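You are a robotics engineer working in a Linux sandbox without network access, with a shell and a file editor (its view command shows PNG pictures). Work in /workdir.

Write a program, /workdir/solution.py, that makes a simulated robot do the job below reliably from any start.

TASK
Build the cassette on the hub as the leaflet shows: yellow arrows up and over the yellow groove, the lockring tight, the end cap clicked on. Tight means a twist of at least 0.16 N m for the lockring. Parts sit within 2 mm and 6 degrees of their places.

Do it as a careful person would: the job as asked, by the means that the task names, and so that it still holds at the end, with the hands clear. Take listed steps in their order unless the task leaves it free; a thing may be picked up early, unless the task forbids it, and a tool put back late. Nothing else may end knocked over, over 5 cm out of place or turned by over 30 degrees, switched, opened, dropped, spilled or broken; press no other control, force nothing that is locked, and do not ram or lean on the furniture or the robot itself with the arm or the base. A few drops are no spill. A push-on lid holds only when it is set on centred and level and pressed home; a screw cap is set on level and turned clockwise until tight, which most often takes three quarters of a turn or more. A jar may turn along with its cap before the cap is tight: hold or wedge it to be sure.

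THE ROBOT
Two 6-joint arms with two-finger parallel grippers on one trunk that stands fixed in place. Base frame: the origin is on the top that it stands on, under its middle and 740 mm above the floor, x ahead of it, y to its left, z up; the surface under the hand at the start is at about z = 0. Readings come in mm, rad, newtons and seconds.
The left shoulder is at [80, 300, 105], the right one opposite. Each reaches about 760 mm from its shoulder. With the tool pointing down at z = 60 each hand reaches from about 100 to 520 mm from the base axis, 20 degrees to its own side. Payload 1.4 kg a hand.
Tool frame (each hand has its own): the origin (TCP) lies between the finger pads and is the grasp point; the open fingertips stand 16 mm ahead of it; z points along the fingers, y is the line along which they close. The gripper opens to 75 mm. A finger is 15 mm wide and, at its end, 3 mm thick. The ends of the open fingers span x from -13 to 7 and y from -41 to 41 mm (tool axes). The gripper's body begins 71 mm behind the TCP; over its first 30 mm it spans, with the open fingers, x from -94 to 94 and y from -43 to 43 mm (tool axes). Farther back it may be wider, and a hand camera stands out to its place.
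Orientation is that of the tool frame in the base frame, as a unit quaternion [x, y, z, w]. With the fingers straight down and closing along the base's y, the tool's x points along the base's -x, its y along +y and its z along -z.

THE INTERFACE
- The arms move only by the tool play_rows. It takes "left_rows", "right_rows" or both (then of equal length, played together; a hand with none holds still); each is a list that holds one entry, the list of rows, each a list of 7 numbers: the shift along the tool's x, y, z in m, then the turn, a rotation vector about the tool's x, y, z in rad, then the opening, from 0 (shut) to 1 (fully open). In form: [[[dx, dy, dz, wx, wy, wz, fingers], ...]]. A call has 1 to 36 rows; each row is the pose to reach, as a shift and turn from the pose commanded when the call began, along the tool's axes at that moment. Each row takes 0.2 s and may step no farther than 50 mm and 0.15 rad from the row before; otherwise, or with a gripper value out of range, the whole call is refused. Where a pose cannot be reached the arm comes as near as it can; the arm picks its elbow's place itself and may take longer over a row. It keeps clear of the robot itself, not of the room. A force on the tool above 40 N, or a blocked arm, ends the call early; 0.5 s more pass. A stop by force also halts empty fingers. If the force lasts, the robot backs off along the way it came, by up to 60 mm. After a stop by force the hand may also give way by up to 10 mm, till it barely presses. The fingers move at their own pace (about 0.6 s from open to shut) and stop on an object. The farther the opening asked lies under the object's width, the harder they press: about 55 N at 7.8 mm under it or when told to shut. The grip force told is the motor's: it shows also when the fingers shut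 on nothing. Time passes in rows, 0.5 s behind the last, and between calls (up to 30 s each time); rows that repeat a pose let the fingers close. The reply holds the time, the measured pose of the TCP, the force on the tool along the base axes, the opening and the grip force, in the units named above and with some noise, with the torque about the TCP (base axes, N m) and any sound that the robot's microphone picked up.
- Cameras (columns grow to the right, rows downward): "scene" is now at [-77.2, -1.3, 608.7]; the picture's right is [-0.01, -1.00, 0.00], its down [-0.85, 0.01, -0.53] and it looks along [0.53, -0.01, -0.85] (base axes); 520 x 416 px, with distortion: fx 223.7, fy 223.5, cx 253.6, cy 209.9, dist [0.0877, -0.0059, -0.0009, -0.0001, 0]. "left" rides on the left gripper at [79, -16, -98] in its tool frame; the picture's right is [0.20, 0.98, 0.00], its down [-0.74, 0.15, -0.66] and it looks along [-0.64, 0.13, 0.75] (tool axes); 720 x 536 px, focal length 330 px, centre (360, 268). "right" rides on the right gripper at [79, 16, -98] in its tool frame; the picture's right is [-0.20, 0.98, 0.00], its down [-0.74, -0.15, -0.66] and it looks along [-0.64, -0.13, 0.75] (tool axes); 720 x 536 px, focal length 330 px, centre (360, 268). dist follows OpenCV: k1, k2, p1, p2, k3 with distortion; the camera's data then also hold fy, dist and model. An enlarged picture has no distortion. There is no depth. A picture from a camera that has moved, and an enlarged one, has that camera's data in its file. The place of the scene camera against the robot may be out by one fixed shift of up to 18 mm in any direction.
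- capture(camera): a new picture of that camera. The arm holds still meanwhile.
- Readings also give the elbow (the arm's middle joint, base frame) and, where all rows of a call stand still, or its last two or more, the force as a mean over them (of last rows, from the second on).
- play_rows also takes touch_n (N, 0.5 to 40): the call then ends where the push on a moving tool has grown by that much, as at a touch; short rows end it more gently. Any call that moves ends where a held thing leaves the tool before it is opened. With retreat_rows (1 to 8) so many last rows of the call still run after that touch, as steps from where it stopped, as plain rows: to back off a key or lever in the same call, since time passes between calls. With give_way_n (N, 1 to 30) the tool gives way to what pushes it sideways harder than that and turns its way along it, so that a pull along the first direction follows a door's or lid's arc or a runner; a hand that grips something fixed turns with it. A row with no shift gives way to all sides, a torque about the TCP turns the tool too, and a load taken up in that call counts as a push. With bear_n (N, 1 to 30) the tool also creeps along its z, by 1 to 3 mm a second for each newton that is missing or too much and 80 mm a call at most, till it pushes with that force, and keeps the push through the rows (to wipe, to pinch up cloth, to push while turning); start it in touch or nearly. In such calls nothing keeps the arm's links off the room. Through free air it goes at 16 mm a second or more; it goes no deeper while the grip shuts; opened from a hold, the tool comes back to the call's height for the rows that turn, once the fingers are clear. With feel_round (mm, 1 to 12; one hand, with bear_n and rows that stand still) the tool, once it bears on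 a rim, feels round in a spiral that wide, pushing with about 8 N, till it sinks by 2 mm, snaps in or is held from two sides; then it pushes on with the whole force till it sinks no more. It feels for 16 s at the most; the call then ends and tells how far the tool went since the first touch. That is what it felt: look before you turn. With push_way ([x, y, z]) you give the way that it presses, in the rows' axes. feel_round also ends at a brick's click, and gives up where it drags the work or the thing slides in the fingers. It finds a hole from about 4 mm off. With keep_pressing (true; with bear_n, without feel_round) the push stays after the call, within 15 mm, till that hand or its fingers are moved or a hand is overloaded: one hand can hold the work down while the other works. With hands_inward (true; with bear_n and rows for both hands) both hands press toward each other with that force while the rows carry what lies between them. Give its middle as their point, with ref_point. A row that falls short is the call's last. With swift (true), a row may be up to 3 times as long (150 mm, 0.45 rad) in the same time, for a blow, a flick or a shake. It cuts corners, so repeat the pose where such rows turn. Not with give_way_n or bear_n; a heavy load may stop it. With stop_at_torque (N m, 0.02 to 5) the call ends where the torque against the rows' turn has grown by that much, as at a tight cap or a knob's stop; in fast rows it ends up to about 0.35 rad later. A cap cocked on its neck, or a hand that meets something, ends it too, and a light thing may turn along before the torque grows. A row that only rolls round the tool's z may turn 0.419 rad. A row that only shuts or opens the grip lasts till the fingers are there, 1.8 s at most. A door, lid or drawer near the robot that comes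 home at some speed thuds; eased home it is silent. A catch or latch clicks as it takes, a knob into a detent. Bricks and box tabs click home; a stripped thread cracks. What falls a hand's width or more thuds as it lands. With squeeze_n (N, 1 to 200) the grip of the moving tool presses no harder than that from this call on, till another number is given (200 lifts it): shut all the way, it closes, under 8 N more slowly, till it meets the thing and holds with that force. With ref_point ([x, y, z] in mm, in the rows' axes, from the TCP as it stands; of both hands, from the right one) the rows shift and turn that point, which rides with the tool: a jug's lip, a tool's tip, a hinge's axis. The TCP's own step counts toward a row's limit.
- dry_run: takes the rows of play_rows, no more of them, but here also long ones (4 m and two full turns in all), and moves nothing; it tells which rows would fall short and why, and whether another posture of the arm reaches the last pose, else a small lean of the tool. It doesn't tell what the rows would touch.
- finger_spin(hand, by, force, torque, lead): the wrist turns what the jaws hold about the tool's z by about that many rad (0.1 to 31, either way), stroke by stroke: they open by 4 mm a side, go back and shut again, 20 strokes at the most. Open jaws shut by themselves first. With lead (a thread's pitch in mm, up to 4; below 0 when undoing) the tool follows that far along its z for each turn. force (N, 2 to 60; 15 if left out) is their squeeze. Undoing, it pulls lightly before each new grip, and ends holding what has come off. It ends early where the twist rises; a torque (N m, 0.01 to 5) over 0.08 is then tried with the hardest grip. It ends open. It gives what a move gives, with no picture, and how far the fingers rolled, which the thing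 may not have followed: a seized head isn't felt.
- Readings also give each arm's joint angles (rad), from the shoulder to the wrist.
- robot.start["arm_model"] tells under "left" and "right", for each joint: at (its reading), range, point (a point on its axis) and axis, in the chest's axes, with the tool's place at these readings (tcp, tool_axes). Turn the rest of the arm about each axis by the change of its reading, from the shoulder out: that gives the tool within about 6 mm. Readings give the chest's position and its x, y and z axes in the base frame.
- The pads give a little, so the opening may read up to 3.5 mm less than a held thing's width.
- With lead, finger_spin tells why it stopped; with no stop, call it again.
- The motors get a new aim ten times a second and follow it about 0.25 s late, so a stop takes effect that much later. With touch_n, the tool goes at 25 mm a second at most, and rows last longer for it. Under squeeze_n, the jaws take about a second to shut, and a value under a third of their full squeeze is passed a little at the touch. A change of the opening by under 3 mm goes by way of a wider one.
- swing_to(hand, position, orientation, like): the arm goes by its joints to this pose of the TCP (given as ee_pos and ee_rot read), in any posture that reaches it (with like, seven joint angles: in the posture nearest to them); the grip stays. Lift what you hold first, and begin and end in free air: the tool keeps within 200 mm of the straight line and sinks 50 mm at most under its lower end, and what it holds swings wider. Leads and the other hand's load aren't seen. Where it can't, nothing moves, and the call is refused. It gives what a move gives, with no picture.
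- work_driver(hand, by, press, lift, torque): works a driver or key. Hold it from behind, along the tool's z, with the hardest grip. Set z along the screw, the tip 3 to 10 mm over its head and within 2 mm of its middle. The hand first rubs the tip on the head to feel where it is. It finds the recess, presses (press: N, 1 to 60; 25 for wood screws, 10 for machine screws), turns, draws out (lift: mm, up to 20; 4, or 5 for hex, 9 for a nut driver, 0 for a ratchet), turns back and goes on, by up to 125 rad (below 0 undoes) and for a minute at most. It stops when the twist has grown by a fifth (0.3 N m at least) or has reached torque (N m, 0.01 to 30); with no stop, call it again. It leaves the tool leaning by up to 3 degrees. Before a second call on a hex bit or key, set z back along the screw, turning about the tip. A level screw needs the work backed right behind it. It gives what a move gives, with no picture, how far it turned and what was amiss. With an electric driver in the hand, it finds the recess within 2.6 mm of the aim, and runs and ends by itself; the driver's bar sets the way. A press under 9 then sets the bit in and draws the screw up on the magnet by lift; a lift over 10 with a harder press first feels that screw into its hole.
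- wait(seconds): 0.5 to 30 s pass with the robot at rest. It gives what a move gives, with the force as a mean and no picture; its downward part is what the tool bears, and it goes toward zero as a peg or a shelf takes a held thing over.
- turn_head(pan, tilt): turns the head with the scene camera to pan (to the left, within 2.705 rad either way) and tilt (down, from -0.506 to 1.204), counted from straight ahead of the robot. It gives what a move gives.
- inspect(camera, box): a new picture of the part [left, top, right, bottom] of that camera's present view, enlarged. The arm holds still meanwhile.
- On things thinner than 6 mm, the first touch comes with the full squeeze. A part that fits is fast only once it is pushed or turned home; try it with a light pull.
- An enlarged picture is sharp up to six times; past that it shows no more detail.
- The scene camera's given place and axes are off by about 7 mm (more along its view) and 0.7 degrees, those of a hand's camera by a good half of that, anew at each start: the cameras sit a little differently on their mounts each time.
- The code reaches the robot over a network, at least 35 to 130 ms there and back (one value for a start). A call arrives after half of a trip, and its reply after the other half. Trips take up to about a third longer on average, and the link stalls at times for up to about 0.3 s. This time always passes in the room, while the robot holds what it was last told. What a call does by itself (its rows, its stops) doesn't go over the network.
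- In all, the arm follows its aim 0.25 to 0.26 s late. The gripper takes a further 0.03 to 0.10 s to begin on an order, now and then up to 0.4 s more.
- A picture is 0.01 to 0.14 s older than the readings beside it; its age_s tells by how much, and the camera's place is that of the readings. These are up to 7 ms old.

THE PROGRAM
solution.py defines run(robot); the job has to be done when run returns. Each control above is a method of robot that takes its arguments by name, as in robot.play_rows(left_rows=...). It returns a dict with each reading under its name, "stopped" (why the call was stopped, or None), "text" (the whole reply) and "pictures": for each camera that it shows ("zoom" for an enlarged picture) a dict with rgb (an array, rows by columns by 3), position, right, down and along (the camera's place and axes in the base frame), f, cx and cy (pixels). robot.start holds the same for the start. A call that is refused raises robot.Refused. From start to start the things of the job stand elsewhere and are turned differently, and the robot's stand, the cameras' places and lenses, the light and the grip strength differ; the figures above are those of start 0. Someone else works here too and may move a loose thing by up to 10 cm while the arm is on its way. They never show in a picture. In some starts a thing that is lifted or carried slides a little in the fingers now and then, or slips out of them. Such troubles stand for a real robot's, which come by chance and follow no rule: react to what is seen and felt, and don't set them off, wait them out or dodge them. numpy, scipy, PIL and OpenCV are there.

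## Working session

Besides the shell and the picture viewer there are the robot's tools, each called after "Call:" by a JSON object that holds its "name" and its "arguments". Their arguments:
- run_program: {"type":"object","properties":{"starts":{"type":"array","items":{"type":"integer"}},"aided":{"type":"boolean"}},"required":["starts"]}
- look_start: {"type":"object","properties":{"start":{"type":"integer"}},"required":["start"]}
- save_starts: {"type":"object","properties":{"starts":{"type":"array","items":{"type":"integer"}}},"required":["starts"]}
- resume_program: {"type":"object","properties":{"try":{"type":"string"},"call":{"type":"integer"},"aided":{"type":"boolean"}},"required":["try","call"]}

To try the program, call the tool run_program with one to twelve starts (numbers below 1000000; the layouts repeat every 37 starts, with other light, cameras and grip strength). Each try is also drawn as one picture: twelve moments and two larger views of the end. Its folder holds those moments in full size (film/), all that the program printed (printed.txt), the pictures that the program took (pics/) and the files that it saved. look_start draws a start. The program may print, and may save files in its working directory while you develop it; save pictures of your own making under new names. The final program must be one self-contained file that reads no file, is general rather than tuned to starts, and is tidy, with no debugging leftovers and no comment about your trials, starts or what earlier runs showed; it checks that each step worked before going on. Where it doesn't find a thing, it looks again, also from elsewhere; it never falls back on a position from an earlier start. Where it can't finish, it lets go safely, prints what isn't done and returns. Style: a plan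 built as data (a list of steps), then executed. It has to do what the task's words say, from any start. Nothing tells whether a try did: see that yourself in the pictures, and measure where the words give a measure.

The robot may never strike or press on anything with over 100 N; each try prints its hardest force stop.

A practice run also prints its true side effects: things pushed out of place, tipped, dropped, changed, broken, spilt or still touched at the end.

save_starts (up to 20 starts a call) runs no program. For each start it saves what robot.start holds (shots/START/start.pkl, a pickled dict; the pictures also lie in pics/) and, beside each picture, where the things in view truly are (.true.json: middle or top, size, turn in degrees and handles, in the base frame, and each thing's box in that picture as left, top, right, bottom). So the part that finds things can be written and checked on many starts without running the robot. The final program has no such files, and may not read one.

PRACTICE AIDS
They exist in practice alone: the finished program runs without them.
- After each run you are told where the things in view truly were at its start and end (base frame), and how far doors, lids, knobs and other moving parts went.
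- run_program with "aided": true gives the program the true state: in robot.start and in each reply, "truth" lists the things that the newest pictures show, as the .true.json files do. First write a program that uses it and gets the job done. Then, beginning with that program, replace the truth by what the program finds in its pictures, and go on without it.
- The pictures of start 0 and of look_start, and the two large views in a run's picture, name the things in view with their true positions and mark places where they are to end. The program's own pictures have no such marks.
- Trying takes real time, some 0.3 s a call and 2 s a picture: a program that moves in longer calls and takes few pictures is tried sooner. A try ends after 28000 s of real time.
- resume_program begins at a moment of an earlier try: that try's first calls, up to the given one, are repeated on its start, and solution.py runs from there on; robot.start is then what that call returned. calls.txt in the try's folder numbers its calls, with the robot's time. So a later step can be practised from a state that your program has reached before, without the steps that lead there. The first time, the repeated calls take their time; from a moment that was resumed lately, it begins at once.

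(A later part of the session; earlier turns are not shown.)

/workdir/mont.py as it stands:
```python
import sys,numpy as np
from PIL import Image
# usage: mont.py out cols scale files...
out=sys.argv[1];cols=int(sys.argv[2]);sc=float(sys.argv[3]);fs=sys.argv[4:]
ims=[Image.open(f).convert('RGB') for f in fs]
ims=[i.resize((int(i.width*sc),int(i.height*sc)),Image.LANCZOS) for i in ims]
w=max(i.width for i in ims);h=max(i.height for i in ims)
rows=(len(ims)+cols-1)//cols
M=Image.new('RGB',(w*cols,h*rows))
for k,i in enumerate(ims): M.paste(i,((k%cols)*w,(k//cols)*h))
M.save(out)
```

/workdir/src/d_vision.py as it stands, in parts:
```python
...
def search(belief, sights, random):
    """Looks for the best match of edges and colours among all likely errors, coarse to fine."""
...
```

```bash
cd /workdir && awk '$1>=1044 && $1<=1106' runs/031_start60/dev.txt | grep -v "REJECTED\|<< \|WITHDRAW\|play [lr]" | cut -c1-190 | awk '!/fit .*lockring/ || !seen[$1]++' | head -70; cat src/j_stacking.py | sed -n 1,75p
```

```text
1044 DROP lockring [ 440.96 -379.2    81.92]
1044 TROUBLE screw_on the lockring was dropped ['thread_on', 'bring', 'go', 'travel', 'follow']
1044 >> withdraw t 1639.6
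1044 >> lies_on_hub lockring t 1639.6
1044 >> find lockring t 1639.6
1044 >> examine lockring  t 1639.6
1046 fit ['rightx1.0'] OK hub q0.60 d2.0/0.3 tray q0.67 d1.2/0.3 rack q0.71 d2.9/0.3 t0.2
1046 >> identify right lockring  t 1641.9
1047 fit ['rightx3.9'] OK lockring q0.46 d3.6/0.3 t0.3
1047 IDENT lockring seed [ 421.03 -381.96    4.96] (array([ 420.63, -384.31,    2.27]), array([ 0.01, -0.  ,  1.  ]), 'yaw', 0, 'unread', False)
1047 >> take right lockring  t 1641.9
1049 fit ['rightx1.0'] OK tray q0.59 d1.6/0.4 t0.3
1050 TROUBLE screw_on the lockring is not where it was ['thread_on', 'pick_up', 'fetch', 'take', 'grasp', 'spot']
1050 >> withdraw t 1653.1
1052 >> lies_on_hub lockring t 1657.0
1052 >> find lockring t 1657.0
1052 >> examine lockring  t 1657.0
1054 fit ['rightx1.0'] OK hub q0.59 d1.8/0.3 tray q0.61 d0.9/0.3 rack q0.66 d2.9/0.3 t0.3
1054 >> identify right lockring  t 1662.2
1055 fit ['rightx3.9'] OK lockring q0.34 d3.1/0.3 t0.2
1055 IDENT lockring seed [ 418.08 -386.08    4.95] (array([ 420.25, -384.37,    3.61]), array([ 0.01, -0.  ,  1.  ]), 'yaw', 0, 'unread', np.False_)
1055 >> take right lockring  t 1662.2
1057 fit ['rightx1.0'] OK tray q0.54 d1.5/0.4 t0.2
1058 fit ['rightx4.4'] OK lockring q0.35 d1.1/0.2 t0.2
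1060 fit ['rightx3.9'] OK lockring q0.36 d0.5/0.1 t0.2
1068 >> bring right lockring t 1683.9
1070 fit ['leftx1.0'] OK hub q0.79 d0.6/0.1 freehub q0.47 d0.5/0.1 tray q0.57 d0.5/0.1 rack q0.64 d0.8/0.1 t0.4
1072 fit ['rightx1.0'] OK freehub q0.49 d2.4/0.5 rack q0.71 d4.3/0.5 t0.4
1074 >> withdraw t 1692.4
1074 >> bring right lockring t 1692.4
1076 fit ['leftx1.0'] OK hub q0.77 d0.9/0.2 freehub q0.43 d0.8/0.2 tray q0.62 d1.5/0.2 rack q0.63 d0.6/0.2 t0.2
1078 fit ['rightx1.0'] OK freehub q0.46 d0.5/0.1 rack q0.70 d0.9/0.1 t0.2
1080 >> withdraw t 1698.0
1080 >> bring right lockring t 1698.0
1082 fit ['leftx1.0'] OK hub q0.83 d2.5/0.2 freehub q0.42 d2.2/0.2 tray q0.57 d3.2/0.2 rack q0.71 d1.8/0.2 t0.4
1084 fit ['rightx1.0'] OK freehub q0.45 d0.1/0.0 rack q0.71 d0.2/0.0 t0.2
1086 TROUBLE screw_on the lockring is not where it was ['thread_on', 'bring', 'watch', 'watch']
1086 >> withdraw t 1704.3
1086 >> put_aside right t 1704.3
1086 >> set_down lockring  t 1704.3
1088 fit ['rightx1.0'] OK hub q0.37 d2.5/0.3 tray q0.54 d2.0/0.3 rack q0.49 d3.2/0.3 t0.3
1089 fit ['rightx1.8'] OK lockring q0.44 d2.9/2.7 t0.2
1094 >> lies_on_hub lockring t 1718.6
1094 >> find lockring t 1718.6
1094 >> examine lockring  t 1718.6
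1096 fit ['rightx1.0'] OK hub q0.61 d0.8/0.1 tray q0.46 d0.6/0.1 t0.3
1096 >> identify right lockring  t 1722.6
1097 fit ['rightx3.7'] OK lockring q0.38 d5.2/0.5 t0.2
1097 IDENT lockring seed [ 147.5  -128.35    0.92] (array([ 148.59, -130.69,   -3.41]), array([0.  , 0.01, 1.  ]), 'yaw', 0, 'unread', False)
1097 >> take right lockring  t 1722.6
1099 fit ['rightx1.0'] OK hub q0.38 d1.4/0.2 freehub q0.19 d1.1/0.2 tray q0.51 d0.9/0.2 rack q0.38 d2.0/0.2 t0.3
1100 TROUBLE screw_on the lockring is not where it was ['thread_on', 'pick_up', 'fetch', 'take', 'grasp', 'spot']
1100 >> withdraw t 1734.8
1100 >> lies_on_hub lockring t 1734.8
1100 >> find lockring t 1734.8
1100 >> examine lockring  t 1734.8
1102 fit ['rightx1.0'] OK hub q0.56 d1.0/0.2 tray q0.49 d0.5/0.2 rack q0.61 d1.6/0.2 t0.3
1102 >> identify right lockring  t 1741.0
1103 fit ['rightx3.3'] OK lockring q0.38 d4.3/0.5 t0.3
1103 IDENT lockring seed [ 146.98 -129.79    0.91] (array([ 149.11, -130.45,   -2.74]), array([0.  , 0.01, 1.  ]), 'yaw', 0, 'unread', np.False_)
1103 >> take right lockring  t 1741.0
1105 fit ['rightx1.0'] OK hub q0.40 d2.0/0.2 tray q0.59 d1.7/0.2 rack q0.58 d2.6/0.2 t0.3
1106 TROUBLE screw_on the lockring is not where it was ['thread_on', 'pick_up', 'fetch', 'take', 'grasp', 'spot']
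1106 >> withdraw t 1750.1


# ------------------------------------------------------------------------------------ stacking

STIR = np.array([(*polar(min(0.3 + k / 12, (25 - k) / 4), 72 * k), -max(1, k - 20)) for k in range(1, 25)])


class Stacking(Handling):
    """Sets parts on the hub."""

    def error(self, part, height=0.0):
        """Shift (mm) and turn (degrees) of a part from its place at a height over the hub."""
        error = offset(self.over_hub(height), part.pose())
        return error[:3], np.degrees(error[3:]) * [1, 1, bool(part.shape.teeth)]

    def height(self, part):
        return self.error(part)[0][2]

    def post_watch(self, arm, tools, radius):
        """Brings the free hand's camera to where it sees the other hand work in some poses. If
        there is no room for it, the head's camera watches."""
        watcher, ways, top = self.other(arm), arm.solve(np.array(tools))[0], self.hub.pose()[:3, 3]
        own = unit((tools[0] @ arm.camera.value)[:3, 3] - top)
        home = unit(links(watcher.side, watcher.tool.q)[0, :3, 3] - top)
        way = unit(np.r_[home[:2] - 0.5 * own[:2], 0]) * (0.5 if radius > SMALL else 1.0) + (0, 0, 1)
        try:
            self.go(watcher, self.viewpoint(watcher, top, 165, way, 15, ways), SLIT, room=15)
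            self.look_round(watcher)
            self.watchers = [watcher.camera, arm.camera]
        except Trouble:
            watcher.travel(RESTING)
            self.watchers = [self.scene, arm.camera]

    def hub_pictures(self, part, cameras):
        middle = (self.hub.pose()[:3, 3] + apply(part.pose(), (0, 0, part.shape.height / 2))) / 2
        return [self.picture(camera, middle, np.clip(part.shape.radius + 6, 30, 42)) for camera in cameras]

    def watch(self, part, slip=0.0, both=True):
        """Measures a part against the hub; it may have slipped in the fingers by about slip."""
        part.loosen(spread(0.1 + slip, np.multiply(0.2 + 3 * slip, (1, 1, bool(part.shape.teeth)))))
        pictures = self.hub_pictures(part, self.watchers[:1 + (both or self.scene in self.watchers)])
        for doubt in (0, 2, 5):
            part.loosen(spread(doubt, np.multiply(2 * doubt, (1, 1, bool(part.shape.teeth)))))
            if self.fit(pictures, [part, self.hub], {part: 0.38}):
                return
        raise Missing(part)

    def bring(self, arm, part):
        """Carries a part to a little above the hub."""
        entry = part.shape.entry
        self.post_watch(arm, [self.over_hub(height) @ inv(part.value) for height in (0, 40, entry - 20)], part.shape.radius)
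        self.go(arm, self.over_hub(28) @ inv(part.value), room=10)
        if not self.watchers[0].shows(self.hub.pose()[:3, 3]):
            self.watchers[0] = self.scene
        self.look_round(arm)
        self.watch(part)

    def finger_floor(self, arm, part):
        """The height of a part, held by its rim, at which the finger tips meet the sprocket below."""
        tips = apply(inv(part.value), [(x, side * arm.width / 2, z) for x, z in FINGER_CORNERS for side in (-1, 1)])
        return self.stack_top() - SPACER * (not self.stack()[-1].shape.teeth) - tips[:, 2].min()

    def deep_enough(self, arm, part):
        """The height down to which a part has to be worked before it is let go."""
        if part.shape.colour or arm.hold.pinch:
            return part.shape.engaged
        return max(part.shape.engaged, self.stack_top() + 0.7, self.finger_floor(arm, part) + 0.8)

    def thread(self, arm, part):
        """Works a part onto the hub: lines it up, sets it on and stirs it under a light push."""
        entry = part.shape.entry
        arm.glide(self.over_hub(19) @ inv(part.value), 5)
        arm.settle(self.over_hub(19), 2.5, 1.5, part.value, 2)
        if entry < 10:
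            arm.glide(self.over_hub(entry + 6) @ inv(part.value), 5)
```

```bash
cd /workdir && R=runs/031_start60; awk '$1==1047 || $1==1074 || $1==1050' $R/dev.txt | grep "fit" | cut -c1-120 | head -34 | awk '{print $1,$3,$4,$6,$7}' | tr '\n' ';'; python mont.py /tmp/m.png 3 0.6 $R/raw/1047.png $R/raw/1050.png $R/raw/1060.png $R/raw/1073.png $R/raw/1074.png $R/raw/1097.png
```

```text
1047 ['rightx3.9'] OK q0.46 d3.6/0.3;1047 ['rightx3.9'] OK q0.38 d4.1/0.5;1047 ['rightx3.9'] OK q0.40 d6.6/17.6;1047 ['rightx3.9'] REJECTED q0.28 d0.0/0.0;1047 ['rightx3.9'] REJECTED q0.27 d0.0/0.0;1047 ['rightx3.9'] REJECTED q0.24 d0.0/0.0;1047 ['rightx3.9'] REJECTED q0.13 d0.0/0.0;1047 ['rightx3.9'] REJECTED q0.13 d0.0/0.0;1047 ['rightx3.9'] REJECTED q0.13 d0.0/0.0;1047 ['rightx3.9'] REJECTED q0.10 d0.0/0.0;1047 ['rightx3.9'] REJECTED q0.15 d0.0/0.0;1047 ['rightx3.9'] REJECTED q0.13 d0.0/0.0;1047 ['rightx3.9'] REJECTED q0.16 d0.0/0.0;1047 ['rightx3.9'] REJECTED q0.12 d0.0/0.0;1047 ['rightx3.9'] REJECTED q0.14 d0.0/0.0;1047 ['rightx3.9'] REJECTED q0.14 d0.0/0.0;1047 ['rightx3.9'] REJECTED q0.13 d0.0/0.0;1047 ['rightx3.9'] REJECTED q0.12 d0.0/0.0;1047 ['rightx3.9'] REJECTED q0.14 d0.0/0.0;1047 ['rightx3.9'] REJECTED q0.13 d0.0/0.0;1047 ['rightx3.9'] REJECTED q0.11 d0.0/0.0;1047 ['rightx3.9'] REJECTED q0.12 d0.0/0.0;1047 ['rightx3.9'] REJECTED q0.17 d0.0/0.0;1047 ['rightx3.9'] REJECTED q0.10 d0.0/0.0;1050 ['rightx4.4'] REJECTED q0.32 d0.0/0.0;1050 ['rightx4.4'] REJECTED q0.30 d0.0/0.0;1050 ['rightx4.4'] REJECTED q0.31 d0.0/0.0;1074 ['leftx3.2', 'rightx3.7'] lockring q0.28;1074 ['leftx3.2', 'rightx3.7'] lockring q0.29;1074 ['leftx3.2', 'rightx3.7'] lockring q0.28;
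```

View /tmp/m.png

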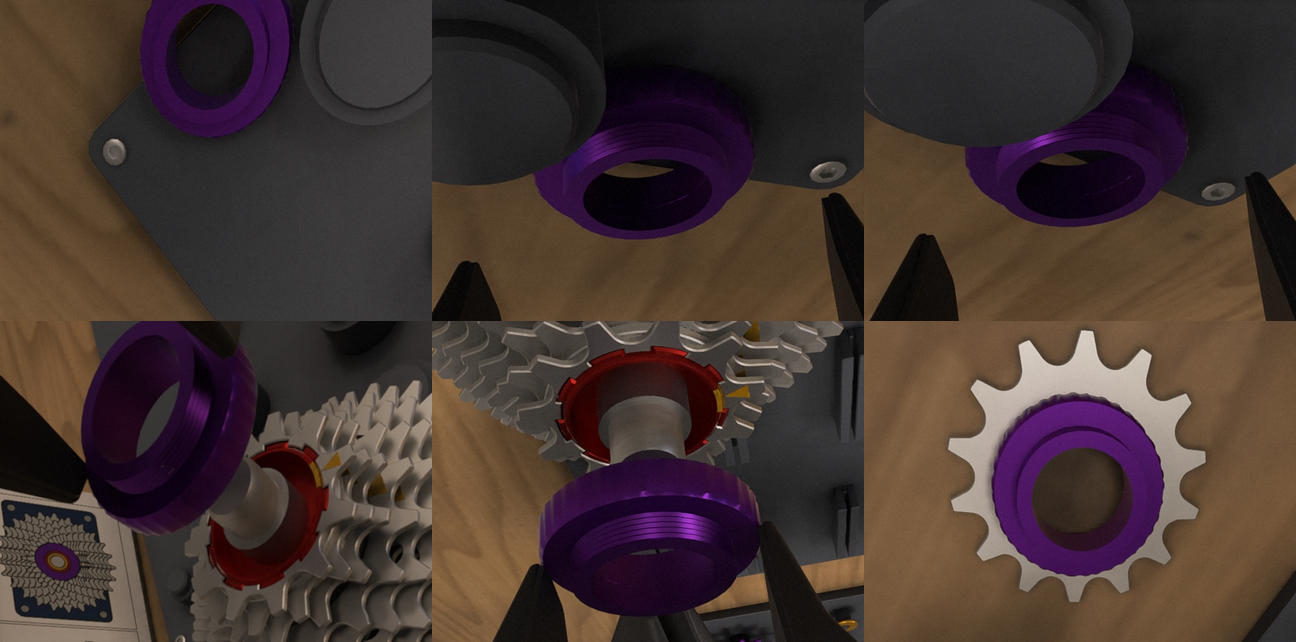

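```bash
cd /workdir && R=runs/031_start60; awk '$1==1097 || $1==1103 || $1==1055' $R/dev.txt | grep "fit" | awk '{n[$1]++; if(n[$1]<7) print $1,$4,$6,$7}' | tr '\n' ';'; python mont.py /tmp/m.png 2 0.9 $R/fit/1097.jpg $R/fit/1097b.jpg $R/fit/1047.jpg $R/fit/1047b.jpg; sed -n '/^def lockring_shape/,/^def leaflet/p' src/c_shapes.py; sed -n '/^class Sight/,/^class Tracing/p' src/d_vision.py
```

```text
1055 OK q0.34 d3.1/0.3;1055 REJECTED q0.30 d0.0/0.0;1055 REJECTED q0.28 d0.0/0.0;1055 REJECTED q0.19 d0.0/0.0;1055 REJECTED q0.23 d0.0/0.0;1055 REJECTED q0.22 d0.0/0.0;1097 OK q0.38 d5.2/0.5;1097 REJECTED q0.34 d0.0/0.0;1097 OK q0.35 d7.1/23.3;1097 REJECTED q0.31 d0.0/0.0;1097 REJECTED q0.31 d0.0/0.0;1097 REJECTED q0.31 d0.0/0.0;1103 OK q0.38 d4.3/0.5;1103 OK q0.36 d2.6/1.5;1103 REJECTED q0.24 d0.0/0.0;1103 REJECTED q0.30 d0.0/0.0;1103 REJECTED q0.30 d0.0/0.0;1103 REJECTED q0.32 d0.0/0.0;def lockring_shape():
    shape = ring_shape(20, 12, entry=0, engaged=0.4, colour="purple")
    shape.wall(circle(19.4, 60), 11, 12, foot=False).wall(circle(19.9, 40), 5, 5.1)
    shape.wall(circle(-11.5, 36), 0, 12).wall(circle(14.5, 40), 0, 1)
    shape.rings += [(0, 0, 11.5, 19.6, 5, 12), (0, 0, 11.5, 14.5, 0, 5)]
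    shape.threaded = True
    return shape.spot("purple", circle(15.5, 24)[0], 12).spot("purple", circle(26, 24)[0], 11, False)


def cap_shape():
    shape = ring_shape(9.5, 16, entry=12, engaged=9.5, colour="gold")
    shape.wall(circle(9.45, 46), 0, 16)
    shape.wall(circle(-6.1, 36), 16, 16, foot=False).wall(circle(-7.7, 36), 0, 0, foot=False)
    shape.rings += [(0, 0, 7.7, 9.45, 0, 16), (0, 0, 6.1, 9.45, 11.4, 16)]
    return shape.spot("gold", circle(7.8, 20)[0], 16).spot("gold", circle(8.5, 12)[0], 1)


PLATE, SHEET, SPACER, BORE, TOP = 7.7, 1.6, 2.35, 17.3, 141.2
POSTS = [(x, y) for x in (-96, -24, 48) for y in (105, 35, -35, -105) if (x, y) != (48, 35)]
SLOTS = {25: (55, 57.5), 23: (55, -57.5), 21: (0, -57.5), 19: (-55, 57.5), 17: (0, 57.5), 15: (-55, -57.5)}
LEAFLET, LEAN = (426, 305), 31
class Sight:
    """The visible edges of one thing in one picture."""

    def __init__(self, picture, thing, hidden):
        self.picture, self.thing = picture, thing
        self.slip = np.zeros(6)
        view, pose = self.view(), thing.pose()
        eye = picture.camera.pose()[:3, 3]
        edge_on = bool(thing.shape.teeth) * ramp(abs(unit(inv(view)[:3, 3])[2]), 0.28, 0.14)
        self.slack = thing.shape.slack + edge_on * spread((3, 3, 0), (0, 0, 6))

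        def visible(points):
            seen = apply(view, points)
            return picture.inside(picture.pixels(seen)) & (seen[:, 2] > 20) & ~hidden(apply(pose, points), eye, thing)

        points, tangents, outward = thing.shape.outline(inv(view)[:3, 3])
        keep = visible(points)
        self.points = points[keep]
        shifts = picture.flow(view, self.points)[..., :3]
        normals = unit(np.einsum("nij,nj->ni", shifts, tangents[keep]))[:, ::-1] * [1, -1]
        self.normals = normals * np.sign(np.einsum("ni,nij,nj->n", normals, shifts, outward[keep]) + 1e-9)[:, None]
        self.spots = [(colour, spots[visible(spots)], wanted) for colour, spots, wanted in thing.shape.spots]

    def view(self):
        return inv(self.picture.camera.pose()) @ self.thing.pose() @ frame(self.slip[:3], self.slip[3:])

    def evidence(self, scale):
        """Normal equations for the thing's pose against the camera. Edges may all look a little
        too wide, and each picture may be off as a whole by its slack, most of all from a sprocket's edge."""
        view = self.view()
        miss, weight = self.picture.match(self.picture.pixels(apply(view, self.points)), self.normals, scale)
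        self.quality = float(weight.mean())
        law = np.c_[np.einsum("ni,nij->nj", self.normals, self.picture.flow(view, self.points)), np.ones(len(miss))]
        weight = weight / scale ** 2
        H, b = law.T @ (law * weight[:, None]), law.T @ (weight * miss)
        share = H[:6, 6] / (H[6, 6] + 1 / 0.4 ** 2)
        H, b = H[:6, :6] - np.outer(share, H[6, :6]), b[:6] - share * b[6]
        damp = np.linalg.inv(np.eye(6) + H * self.slack ** 2)
        return damp @ H, damp @ (b + H @ self.slip)


def search(belief, sights, random):
    """Looks for the best match of edges and colours among all likely errors, coarse to fine."""
    laws = np.vstack([sight.thing.against(sight.picture.camera) for sight in sights])
    values, vectors = np.linalg.eigh(laws @ belief.cover @ laws.T)
    kept = values > 1e-12
    root, lift = vectors[:, kept] * np.sqrt(values[kept]), belief.cover @ laws.T @ (vectors[:, kept] / np.sqrt(values[kept]))
    groups, across = [], []
    for k, sight in enumerate(sights):
        picture, view = sight.picture, sight.view()
        some = random.permutation(len(sight.points))[:150]
        normals = sight.normals[some]
        ways = picture.way(normals)
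        sets = [(way, sight.points[some][ways == way], 1.0) for way in range(picture.WAYS)]
        for key, points, sign in sets + [(colour, spots, 1.0 if wanted else -1.0) for colour, spots, wanted in sight.spots]:
            if len(points):
                flow = picture.flow(view, points) @ root[6 * k:6 * k + 6]
                groups.append((picture, key, picture.pixels(apply(view, points)), flow, sign))
        across.append(np.einsum("ni,nij->nj", normals, picture.flow(view, sight.points[some]) @ root[6 * k:6 * k + 6]))
    across = np.vstack(across)
    _, reach, axes = np.linalg.svd(across / np.sqrt(len(across)), full_matrices=False)
    if reach[0] < 1.5:
        return np.zeros(len(lift))
    axes, reach = axes[reach > 0.4], reach[reach > 0.4]
    groups = [(*group[:3], (group[3] @ axes.T).astype(np.float32), group[4]) for group in groups]
    tries = random.normal(size=(3000, len(reach))) * random.uniform(0.5, 1.6, (3000, 1))
    for scale in np.geomspace(max(reach[0] / 2.5, 2), 1.5, max(2, round(np.log2(reach[0])))):
        maps, width = {}, (2 * round(scale / 2) + 1,) * 2
        for picture, key, *_ in groups:
            if (picture, key) not in maps:
                image = picture.colour(key) if isinstance(key, str) else cv2.dilate(picture.edges[key], np.ones(width))
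                maps[picture, key] = cv2.blur(cv2.blur(image, width), width)
        for _ in range(3):
            score = -0.5 * norm(tries) ** 2
            for picture, key, pixels, flow, sign in groups:
                moved = pixels + (tries.astype(np.float32) @ flow.reshape(-1, len(reach)).T).reshape(len(tries), -1, 2)
                score += 0.7 * sign * picture.sample(maps[picture, key], moved).sum(1)
            best = tries[np.argsort(-score)[:40]]
            jitter = random.normal(size=(760, len(reach))) * np.minimum(0.6, scale / reach) * random.uniform(0.2, 1, (760, 1))
            tries = np.vstack([best, np.tile(best, (19, 1)) + jitter])
    return lift @ axes.T @ best[0]


def refine(belief, pictures, things, hidden, random):
    """Corrects the belief with what the pictures show of the things. Returns for each thing the
    share of its edges that were found."""
    def sights():
        found = [Sight(picture, thing, hidden) for picture in pictures for thing in things]
        return [sight for sight in found if len(sight.points) >= 12]

    seen = sights()
    if not seen:
        return {thing: 0.0 for thing in things}
    total = search(belief, seen, random)
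    belief.nudge(total)
    seen, same = sights() or seen, np.eye(len(total))
    laws = [sight.thing.against(sight.picture.camera) for sight in seen]
    for scale in (3.0, 3.0, 2.2, 2.2, 1.6, 1.3, 1.3, 1.3):
        equations = [sight.evidence(scale) for sight in seen]
        H = sum(law.T @ part @ law for law, (part, _) in zip(laws, equations))
        b = sum(law.T @ part for law, (_, part) in zip(laws, equations))
        cover = np.linalg.solve(same + belief.cover @ H, belief.cover)
        step = cover @ (b + H @ total) - total
        for sight, law, (H, b) in zip(seen, laws, equations):
            sight.slip = sight.slack ** 2 * (b - H @ law @ step)
        belief.nudge(step)
        total = total + step
    belief.cover = (cover + cover.T) / 2
    return {thing: max([sight.quality for sight in seen if sight.thing is thing], default=0.0) for thing in things}


class Tracing:
```

View /tmp/m.png

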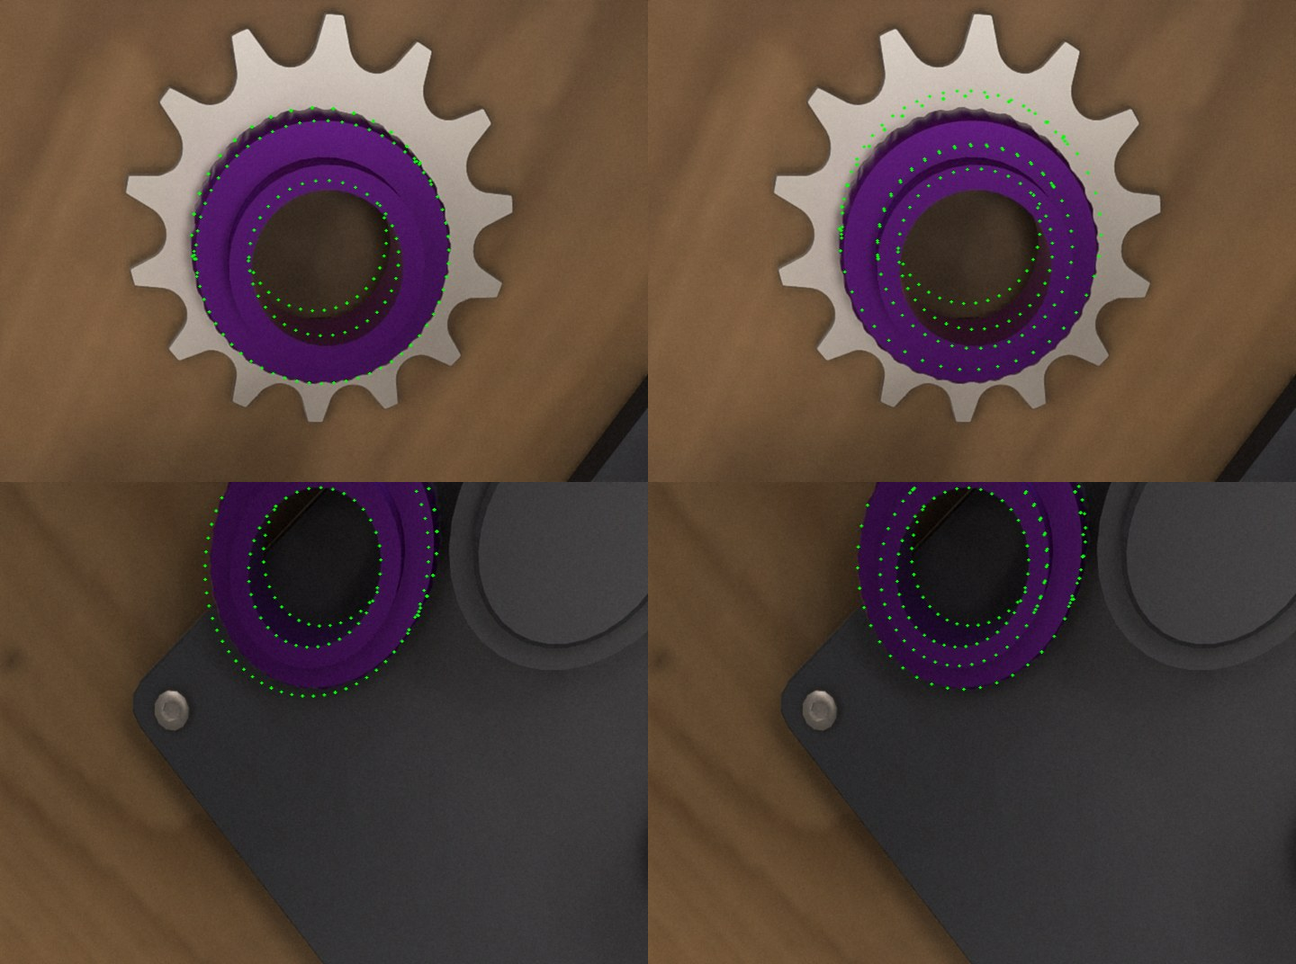

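```bash
cd /workdir && cat > t18.py <<'E'
import re,glob,numpy as np
out=[]
for f in sorted(glob.glob('runs/03[01]_*/dev.txt')+glob.glob('runs/029_*/dev.txt')):
    on=None
    for l in open(f):
        if '>> take ' in l or '>> hand_over' in l or '>> take_ring' in l: on=l.split('>>')[1].split(' t ')[0].strip();lags=[]
        elif on and ' play ' in l and 'lag' in l:
            v=np.array(re.search(r'lag \[(.*?)\]',l).group(1).split(),float)
            if 'squeeze_n' in l:
                out.append((np.abs(lags).max(),np.abs(np.array(lags)[:,:3]).max(),f[5:-8],l.split()[0],on,[round(np.abs(x).max(),1) for x in lags[-7:]]));on=None
            else: lags.append(v)
out.sort(reverse=True)
print(len(out),np.percentile([o[0] for o in out],[50,90,95,98]))
for o in out[:22]: print('%.1f %.1f'%o[:2],*o[2:5],*[float(x) for x in o[5]])
E
python t18.py; sed -n 1,58p src/c_shapes.py | sed -n '/^def behind_rings/,/^def box/p'; sed -n '/^def ring_shape/,/^def lockring_shape/p' src/c_shapes.py; cat src/l_closing.py
```

```text
651 [0.68 1.3  1.67 2.2 ]
29.6 29.6 029_start49 316 take right 19-tooth sprocket 29.6 0.4 0.5 6.2 0.4 0.4 0.4
7.1 7.1 031_start48 678 take right 11-tooth sprocket 0.2 1.2 2.1 2.9 4.5 7.1
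6.5 6.5 031_start48 785 take right 11-tooth sprocket 0.7 1.3 1.9 2.7 4.2 6.5
6.3 6.3 031_start48 753 take right 11-tooth sprocket 0.9 1.3 1.8 2.7 4.0 6.4
6.3 4.5 029_start41 180 take right spacer 1 4.2 2.6 2.5 6.3 4.1 4.1 4.1
5.9 5.9 031_start48 709 take right 11-tooth sprocket 2.8 1.9 2.4 2.6 3.9 5.9
4.2 2.5 029_start41 221 take right spacer 1 2.1 1.2 1.0 4.2 2.7 2.7 2.7
4.0 4.0 029_start49 476 take right 15-tooth sprocket 0.2 4.0 0.3 0.4 0.6
3.6 3.6 031_start46 63 take right end cap 0.2 0.6 1.1 1.7 2.6 3.6
3.0 2.4 031_start48 1061 take right end cap 3.0 0.4 0.4 0.7 0.6
2.4 2.4 031_start48 897 take_ring lockring 2.4 2.0 1.9 1.4 1.6 1.6
2.3 2.3 031_start48 994 take_ring lockring 2.3 1.8 1.8 1.6 1.9 1.8 1.7
2.3 2.3 031_start48 881 take_ring lockring 2.0 2.2 2.3
2.2 1.6 031_start60 880 take right 14-tooth sprocket 0.5 0.8 0.8 2.2
2.2 2.2 031_start48 977 take_ring lockring 2.1 1.1 1.3 1.8 2.2 2.0 1.7
2.1 1.7 031_start60 65 take right end cap 0.6 0.4 0.3 1.4 1.6 1.9 2.1
2.1 2.1 031_start48 955 take_ring lockring 1.6 2.1 1.8 1.6
2.1 2.1 031_start48 1020 take_ring lockring 1.9 1.8 2.0 1.8 1.8 2.0 2.1
2.1 2.1 031_start48 918 take_ring lockring 2.1 1.8 2.0 1.9 1.7 1.9 1.8
2.0 2.0 031_start48 937 take_ring lockring 2.0 1.7 2.0 1.7 1.3 1.2 1.9
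2.0 2.0 031_start48 866 take_ring lockring 1.9 1.8 1.0 1.4 1.7 2.0
2.0 0.7 029_start43 425 hand_over 17-tooth sprocket 0.7 0.6 0.8 1.6 2.0
def behind_rings(points, eye, rings):
    """Which points are hidden by upright hollow cylinders (x, y, inner, outer, bottom, top)."""
    x, y, inner, outer, bottom, top = np.asarray(rings, float).T[..., None]
    way = eye - points
    climb = np.where(np.abs(way[:, 2]) < 1e-6, 1e-6, way[:, 2])
    a, b = (bottom + 0.2 - points[:, 2]) / climb, (top - 0.2 - points[:, 2]) / climb
    first, last = np.maximum(np.minimum(a, b), 0.5 / norm(way)), np.minimum(np.maximum(a, b), 1)
    dx, dy = points[:, 0] - x, points[:, 1] - y
    nearest = np.clip(-(dx * way[:, 0] + dy * way[:, 1]) / (norm(way[:, :2]) ** 2 + 1e-9), first, last)
    radii = [np.hypot(dx + t * way[:, 0], dy + t * way[:, 1]) for t in (nearest, first, last)]
    return ((first < last) & (radii[0] < outer - 0.2) & (np.maximum(*radii[1:]) > inner + 0.2)).any(0)


def behind_planes(points, eye, planes):
    """Which points are hidden by a convex body."""
def ring_shape(radius, height, teeth=0, entry=-0.5, engaged=-4.0, colour=None):
    """A part that goes on the hub. The origin is the middle of its underside, which first meets
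    the hub at the height entry and is surely on it at the height engaged."""
    shape = Shape().block(0, height, radius)
    shape.radius, shape.height, shape.teeth, shape.colour = radius, height, teeth, colour
    shape.entry, shape.engaged = entry, engaged
    return shape


def sprocket_shape(teeth, collar=0.0):
    """The x axis runs through the yellow arrow."""
    pitch, half, top = 6.35 / np.sin(np.pi / teeth), 180 / teeth, collar + SHEET
    seat = (pitch, 0) - polar(4.15, np.array([60, 30, 0]))
    corner = seat[0] + np.arange(2, 6, 0.01)[:, None] * polar(1, -30)
    flank = apply(rz(half), level(np.vstack([corner[np.abs(norm(corner) - pitch - 2).argmin()], seat]), 0))[:, :2]
    tooth = polyline(np.vstack([flank[::-1] * [1, -1], flank]), 2.2)
    tabs = np.array([(-12.5, 12.5)] + [(angle - 7.5, angle + 7.5) for angle in range(40, 360, 40)])
    gaps = np.c_[tabs[:, 1], np.r_[tabs[1:, 0], 347.5]]
    shape = ring_shape(pitch + 2, top, teeth).wall(around(tooth, 2 * half * np.arange(teeth)), collar, top)
    for line in (arcs(-16.45, tabs), arcs(-17.75, gaps), flanks(17.1, tabs)):
        shape.wall(line, 0, top, foot=False)
    shape.rings.append((0, 0, 16.4, pitch + 1.5, collar, top))
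    return shape.spot("yellow", grid([19.8, 20.5] if teeth < 14 else [21, 22.5], [-0.6, 0, 0.6]), top + 0.05)


def spacer_shape():
    return ring_shape(21.3, SPACER).tube(21.3, 0, SPACER, inner=17.65, step=2)


def lockring_shape():


# ------------------------------------------------------------------------------------- closing

STROKE_STEP, RING_SEAT, RING_PITCH = 3.5, -4.1, 1.0
SNUG_TWIST, FIRM_TWIST = 0.27, 0.45  # readings in N m, which include the friction of the wrist


class Closing(Finding):
    """Turns the lockring and pushes the end cap."""

    def arcs_from(self, arm, tools, width):
        """For tool poses on the lockring: the poses that turn it clockwise step by step, and how
        many of those can be reached in a row."""
        hub = self.hub.pose()
        poses = (hub @ rz(-STROKE_STEP * np.arange(42)) @ inv(hub))[:, None] @ tools
        q, room = arm.solve(poses)
        free = np.cumprod(room > 0.1, 0).astype(bool)
        free[::4][free[::4]] = self.clearance(arm, q[::4][free[::4]], width, self.on_hub(), []) > 10
        return poses, np.cumprod(free, 0).sum(0)

    def take_ring(self, part):
        """Grips the lockring on the hub with the hand that can turn it farthest."""
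        grips = rim_grips(part.shape, (5,), (15, 21, 27, 34, 42), "twist")
        starts, near = self.over_hub(self.height(part)) @ grips.poses, self.over_hub(self.height(part)) @ grips.backed_off(20)
        ratings = {arm: np.isfinite(self.rate(arm, near[None], grips.opening, self.on_hub(), (8,)))
                   * (self.arcs_from(arm, starts, grips.opening)[1] - 28 * grips.costs) for arm in self.arms}
        arm = max(self.arms, key=lambda arm: ratings[arm].max())
        part.value = shift(0, 0, self.height(part)) @ SEAT_TURN
        arm.hold = grips[ratings[arm].argmax()]
        self.go(arm, near[ratings[arm].argmax()], grips.opening, self.on_hub())
        self.grasp(arm, part, arm.hold)
        return arm

    def turned(self, arm, start, degrees, push=0.0):
        """Commands that turn the tool clockwise about the hub from a pose, pushing down with some newtons."""
        hub = self.hub.pose()
        postures = arm.solve(hub @ rz(-np.asarray(degrees)) @ inv(hub) @ start)[0]
        return [arm.tool.reading_for(q) + arm.lean((0, 0, -push), hub[:3, 3], q) for q in postures]

    def stroke(self, arm, push):
        """Turns the lockring until the arm's reach or the twist ends it, and winds on from such a
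        stop. Returns the degrees turned and the twist that the ring then stood."""
        start, hub = arm.pose(), self.hub.pose()
        count = int(np.clip(self.arcs_from(arm, start[None], arm.hold.opening)[1][0] - 3, 4, 36))
        aims = self.turned(arm, start, STROKE_STEP * np.arange(count + 1), push)
        arm.play(aims[:1])
        stopped = arm.play(aims[1:], stop_at_torque=0.23)["stopped"]
        here, twist = arm.pose(), 0.0
        for lead in (3, 4.5, 6, 7.5, 9, 11, 13) if stopped else ():
            if twist < FIRM_TWIST:
                arm.play(self.turned(arm, here, [lead, lead]))
                twist = max(twist, arm.torque[2])
        arm.play([arm.tool.q + 0.3 * (arm.aim - arm.tool.q)])
        return -np.degrees(offset(hub, here @ inv(start) @ hub)[5]), twist

    def leave(self, arm, part, height):
        """Lets go of a part on the hub."""
        arm.held = None
        arm.fingers_to(arm.hold.opening)
        part.put(self.hub, shift(0, 0, height) @ SEAT_TURN, spread((0.3, 0.3, 0.7), (0.5, 0.5, 0)))
        arm.glide(shift(0, 0, 20) @ arm.pose(), 8)

    def snapped(self):
        return any(word in sound for sound in self.sounds for word in ("snap", "click"))

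    def push_home(self, arm):
        """Pushes the held end cap ever harder until it snaps, and a little more."""
        rest, top = arm.tool.q, self.hub.pose()[:3, 3]
        for newtons in (3, 6, 9, 12, 15, 18, 22, 26):
            last = self.snapped()
            arm.play([rest + arm.lean((0, 0, -newtons), top)] * 2)
            if last:
                break
        arm.play(arm.ramp(arm.aim, arm.tool.q, 10))
```

```bash
cd /workdir && awk '$1>=1058 && $1<=1125' runs/031_start65/dev.txt | grep -v "REJECTED\|<< \|WITHDRAW\|fit " | cut -c1-230 | tail -48 | head -42; echo; awk '$1>=442 && $1<=456' runs/031_start56/dev.txt | grep -v "REJECTED\|<< \|WITHDRAW" | cut -c1-190; R=runs/031_start56; python mont.py /tmp/m.png 3 0.6 $R/raw/0445.png $R/raw/0448.png $R/raw/0450.png $R/raw/1095.png $R/raw/1096.png runs/031_start80/raw/0265.png
```

```text
1084 >> identify right lockring  t 1842.2
1085 IDENT lockring seed [  46.43 -414.41   24.91] lost
1086    play r 14 lag [-0.95 -0.13  0.08 -0.22 -0.78 -0.8 ] F [-1.  -2.9  1.4] w 8.4 g 0.1  
1087    play l 1 lag [-0.21 -0.02 -0.15  0.26 -0.17 -0.31] F [0.1 1.1 0.2] w 8.1 g 0.1  
1091    play r 19 lag [ 0.12  0.18  0.29 -0.11 -0.09 -0.05] F [-1.2  1.5 -1.7] w 8.4 g 0.1  
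1092 >> examine lockring  t 1863.1
1093    play r 20 lag [ 0.32  0.02 -0.26  0.2   0.19 -0.17] F [ 0.  -0.7 -0.9] w 8.4 g 0.0  
1094 >> identify right lockring  t 1868.4
1095 IDENT lockring seed [  47.96 -408.54    3.26] (array([  45.81, -409.76,    5.89]), array([ 0.02, -0.  ,  1.  ]), 'yaw', 0, 'unread', False)
1095 >> take right lockring  t 1868.4
1096   text: right hand out of reach, approached as far as the arm can: row 6 (row 6: the arm would meet the robot's body; short by 8.0 mm and 0.087 rad)
1096    play r 10 lag [ 11.44 -21.15  11.51  -5.04   7.98  22.43] F [-1.4 -2.2  0.1] w 53.0 g 0.0  
1098   text: right hand out of reach, approached as far as the arm can: row 2 (row 2: the arm would meet the robot's body; short by 8.0 mm and 0.105 rad)
1098    play r 6 lag [ 11.   -20.58  11.29  -4.96   7.8   21.72] F [-1.   0.4  0.9] w 53.0 g 0.1  
1100   text: right hand out of reach, approached as far as the arm can: row 2 (row 2: the arm would meet the robot's body; short by 9.0 mm and 0.122 rad)
1100    play r 6 lag [ 11.   -20.6   11.3   -4.95   7.8   21.67] F [ 0.8 -0.4  0.2] w 53.0 g 0.1  
1101    play l 1 lag [-0.29 -0.12 -0.12  0.23 -0.26 -0.34] F [0.8 0.5 0.7] w 8.1 g 0.1  
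1103   text: right hand out of reach, approached as far as the arm can: row 2 (row 2: the arm would meet the robot's body; short by 8.0 mm and 0.122 rad)
1103    play r 6 lag [ 11.   -20.6   11.3   -4.95   7.8   21.67] F [-0.6 -0.1  0.2] w 53.0 g 0.0  
1105   text: right hand out of reach, approached as far as the arm can: row 2 (row 2: the arm would meet the robot's body; short by 9.0 mm and 0.122 rad)
1105    play r 6 lag [ 11.   -20.6   11.3   -4.95   7.8   21.67] F [ 0.3 -0.9  0.4] w 53.0 g 0.2  
1107   text: right hand out of reach, approached as far as the arm can: row 2 (row 2: the arm would meet the robot's body; short by 9.0 mm and 0.122 rad)
1107    play r 6 lag [ 11.   -20.6   11.3   -4.95   7.8   21.67] F [ 0.1 -1.1 -0.2] w 53.0 g 0.0  
1107 TROUBLE screw_on the right arm was stopped on its way ['thread_on', 'pick_up', 'fetch', 'take', 'approach', 'go', 'travel']
1107 >> withdraw t 1886.5
1107 CHECKPOINT
1107 ===== click_on end cap t 1886.5
1107 >> lies_on_hub end cap t 1886.5
1107 >> take right end cap  t 1886.5
1109   text: right hand out of reach, approached as far as the arm can: row 1 (row 1: the arm would meet the robot's body; short by 6.0 mm and 0.035 rad)
1109    play r 20 lag [155.77 -19.43  12.79  -9.79  23.    44.97] F [-3.6 -3.2  1.7] w 33.2 g 0.4  
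1111   text: right hand out of reach, approached as far as the arm can: row 1 (row 1: the arm would meet the robot's body; short by 4.0 mm and 0.035 rad)
1111    play r 20 lag [154.83 -19.39  12.81  -9.84  22.72  44.94] F [-1. -1.  0.] w 32.2 g 0.2  
1113   text: right hand out of reach, approached as far as the arm can: row 1 (row 1: the arm would meet the robot's body; short by 6.0 mm and 0.035 rad)
1113    play r 20 lag [154.44 -19.37  12.77  -9.82  22.42  44.9 ] F [-0.1  1.3 -0.3] w 32.2 g 0.4  
1114    play l 1 lag [-0.34 -0.11 -0.12  0.22 -0.3  -0.37] F [ 0.1  0.4 -0.2] w 8.1 g 0.1  
1116   text: right hand out of reach, approached as far as the arm can: row 1 (row 1: the arm would meet the robot's body; short by 6.0 mm and 0.052 rad)
1116    play r 18 lag [154.15 -19.38  12.76  -9.81  22.26  45.01] F [-0.6 -0.2  0.7] w 32.2 g 0.4  
1118   text: right hand out of reach, approached as far as the arm can: row 1 (row 1: the arm would meet the robot's body; short by 7.0 mm and 0.052 rad)
1118    play r 18 lag [153.91 -19.37  12.77  -9.82  22.11  45.12] F [-2.2  1.2 -0.3] w 32.2 g 0.2  
1120   text: right hand out of reach, approached as far as the arm can: row 1 (row 1: the arm would meet the robot's body; short by 6.0 mm and 0.052 rad)
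1120    play r 18 lag [153.63 -19.36  12.74  -9.81  21.95  45.34] F [-3.1 -0.3  0.6] w 32.2 g 0.6  

442    play r 2 lag [ 0.56 -0.35 -0.11 -0.28  0.62  0.66] F [ 1.5 -0.3  0.7] w 0.0 g 41.0  
442 DROP 19-tooth sprocket [ 333.97 -142.87  168.07]
442 TROUBLE mount the 19-tooth sprocket was dropped ['thread_on', 'pick_up', 'fetch', 'pass_on', 'hand_over', 'go', 'travel', 'follow']
442 >> withdraw t 698.4
442 >> lies_on_hub 19-tooth sprocket t 698.4
442 >> find 19-tooth sprocket t 698.4
442 >> examine 19-tooth sprocket  t 698.4
443    play r 12 lag [ 0.6   0.06 -0.36  0.59  0.63  0.58] F [1.8 2.7 1.8] w 8.0 g 0.0  
444 fit ['rightx1.0'] OK hub q0.67 d0.9/0.3 freehub q0.56 d1.2/0.3 tray q0.65 d1.8/0.3 rack q0.78 d1.1/0.3 t0.4
444 >> identify right 19-tooth sprocket  t 701.5
445 fit ['rightx3.2'] OK 19-tooth  q0.63 d5.6/9.8 t0.3
445 fit ['rightx3.2'] OK 19-tooth  q0.61 d2.7/1.0 t0.3
445 >> read_arrow  19-tooth sprocket t 701.5
445 fit ['rightx3.2'] OK 19-tooth  q0.63 d0.3/0.1 t0.1
445 fit ['rightx3.2'] OK 19-tooth  q0.69 d0.2/0.1 t0.3
445 IDENT 19-tooth sprocket seed [ 324.65 -204.48   25.23] (array([ 325.58, -207.4 ,   20.67]), array([-0.03,  0.28,  0.96]), 'yaw', -66, 'unread', False)
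445 >> scoop 19-tooth sprocket t 701.5
445 >> take right 19-tooth sprocket  t 701.5
446    play r 15 lag [-0.09  0.37  0.31 -0.34 -0.44 -0.17] F [0.1 0.6 0.8] w 35.0 g 0.0  
447 fit ['rightx1.0'] OK hub q0.50 d0.7/0.2 tray q0.56 d1.2/0.2 rack q0.76 d0.6/0.2 t0.8
448 fit ['rightx2.6'] OK 19-tooth  q0.49 d0.6/0.3 t0.3
449    play r 4 lag [ 0.03  0.27  0.15 -0.12 -0.31 -0.09] F [0.5 0.2 1.5] w 35.0 g 0.1  
450 fit ['rightx2.3'] OK 19-tooth  q0.57 d0.3/0.1 t0.2
451    play r 1 lag [ 0.06  0.31  0.01 -0.01 -0.2  -0.06] F [-0.2 -1.   1.4] w 35.0 g 0.1  
452    play r 6 lag [-0.19  0.89  1.11 -1.65  0.18  0.03] F [1.5 3.7 7.2] w 35.0 g 0.1  
453    play r 2 lag [-0.14  0.77  0.52 -0.81  0.63 -0.02] F [-0.5  0.7  3.2] w 0.0 g 13.3 {'squeeze_n': 25} 
454    play r 2 lag [ 0.55  1.34  0.63 -1.24 -1.11  1.17] F [-1.5 -0.2  6.6] w 34.8 g 0.0  
455    play r 5 lag [ 0.19  0.1  -0.45  0.45 -0.42  0.11] F [-0.7 -0.8 -0.8] w 35.0 g 0.1  
455 TROUBLE mount the 19-tooth sprocket is not where it was ['thread_on', 'pick_up', 'scoop', 'take', 'grasp']
455 >> withdraw t 721.5
456    play r 2 lag [ 0.23  0.12 -0.44  0.52 -0.19  0.16] F [ 0.3 -0.5  0. ] w 39.0 g 0.1  
```

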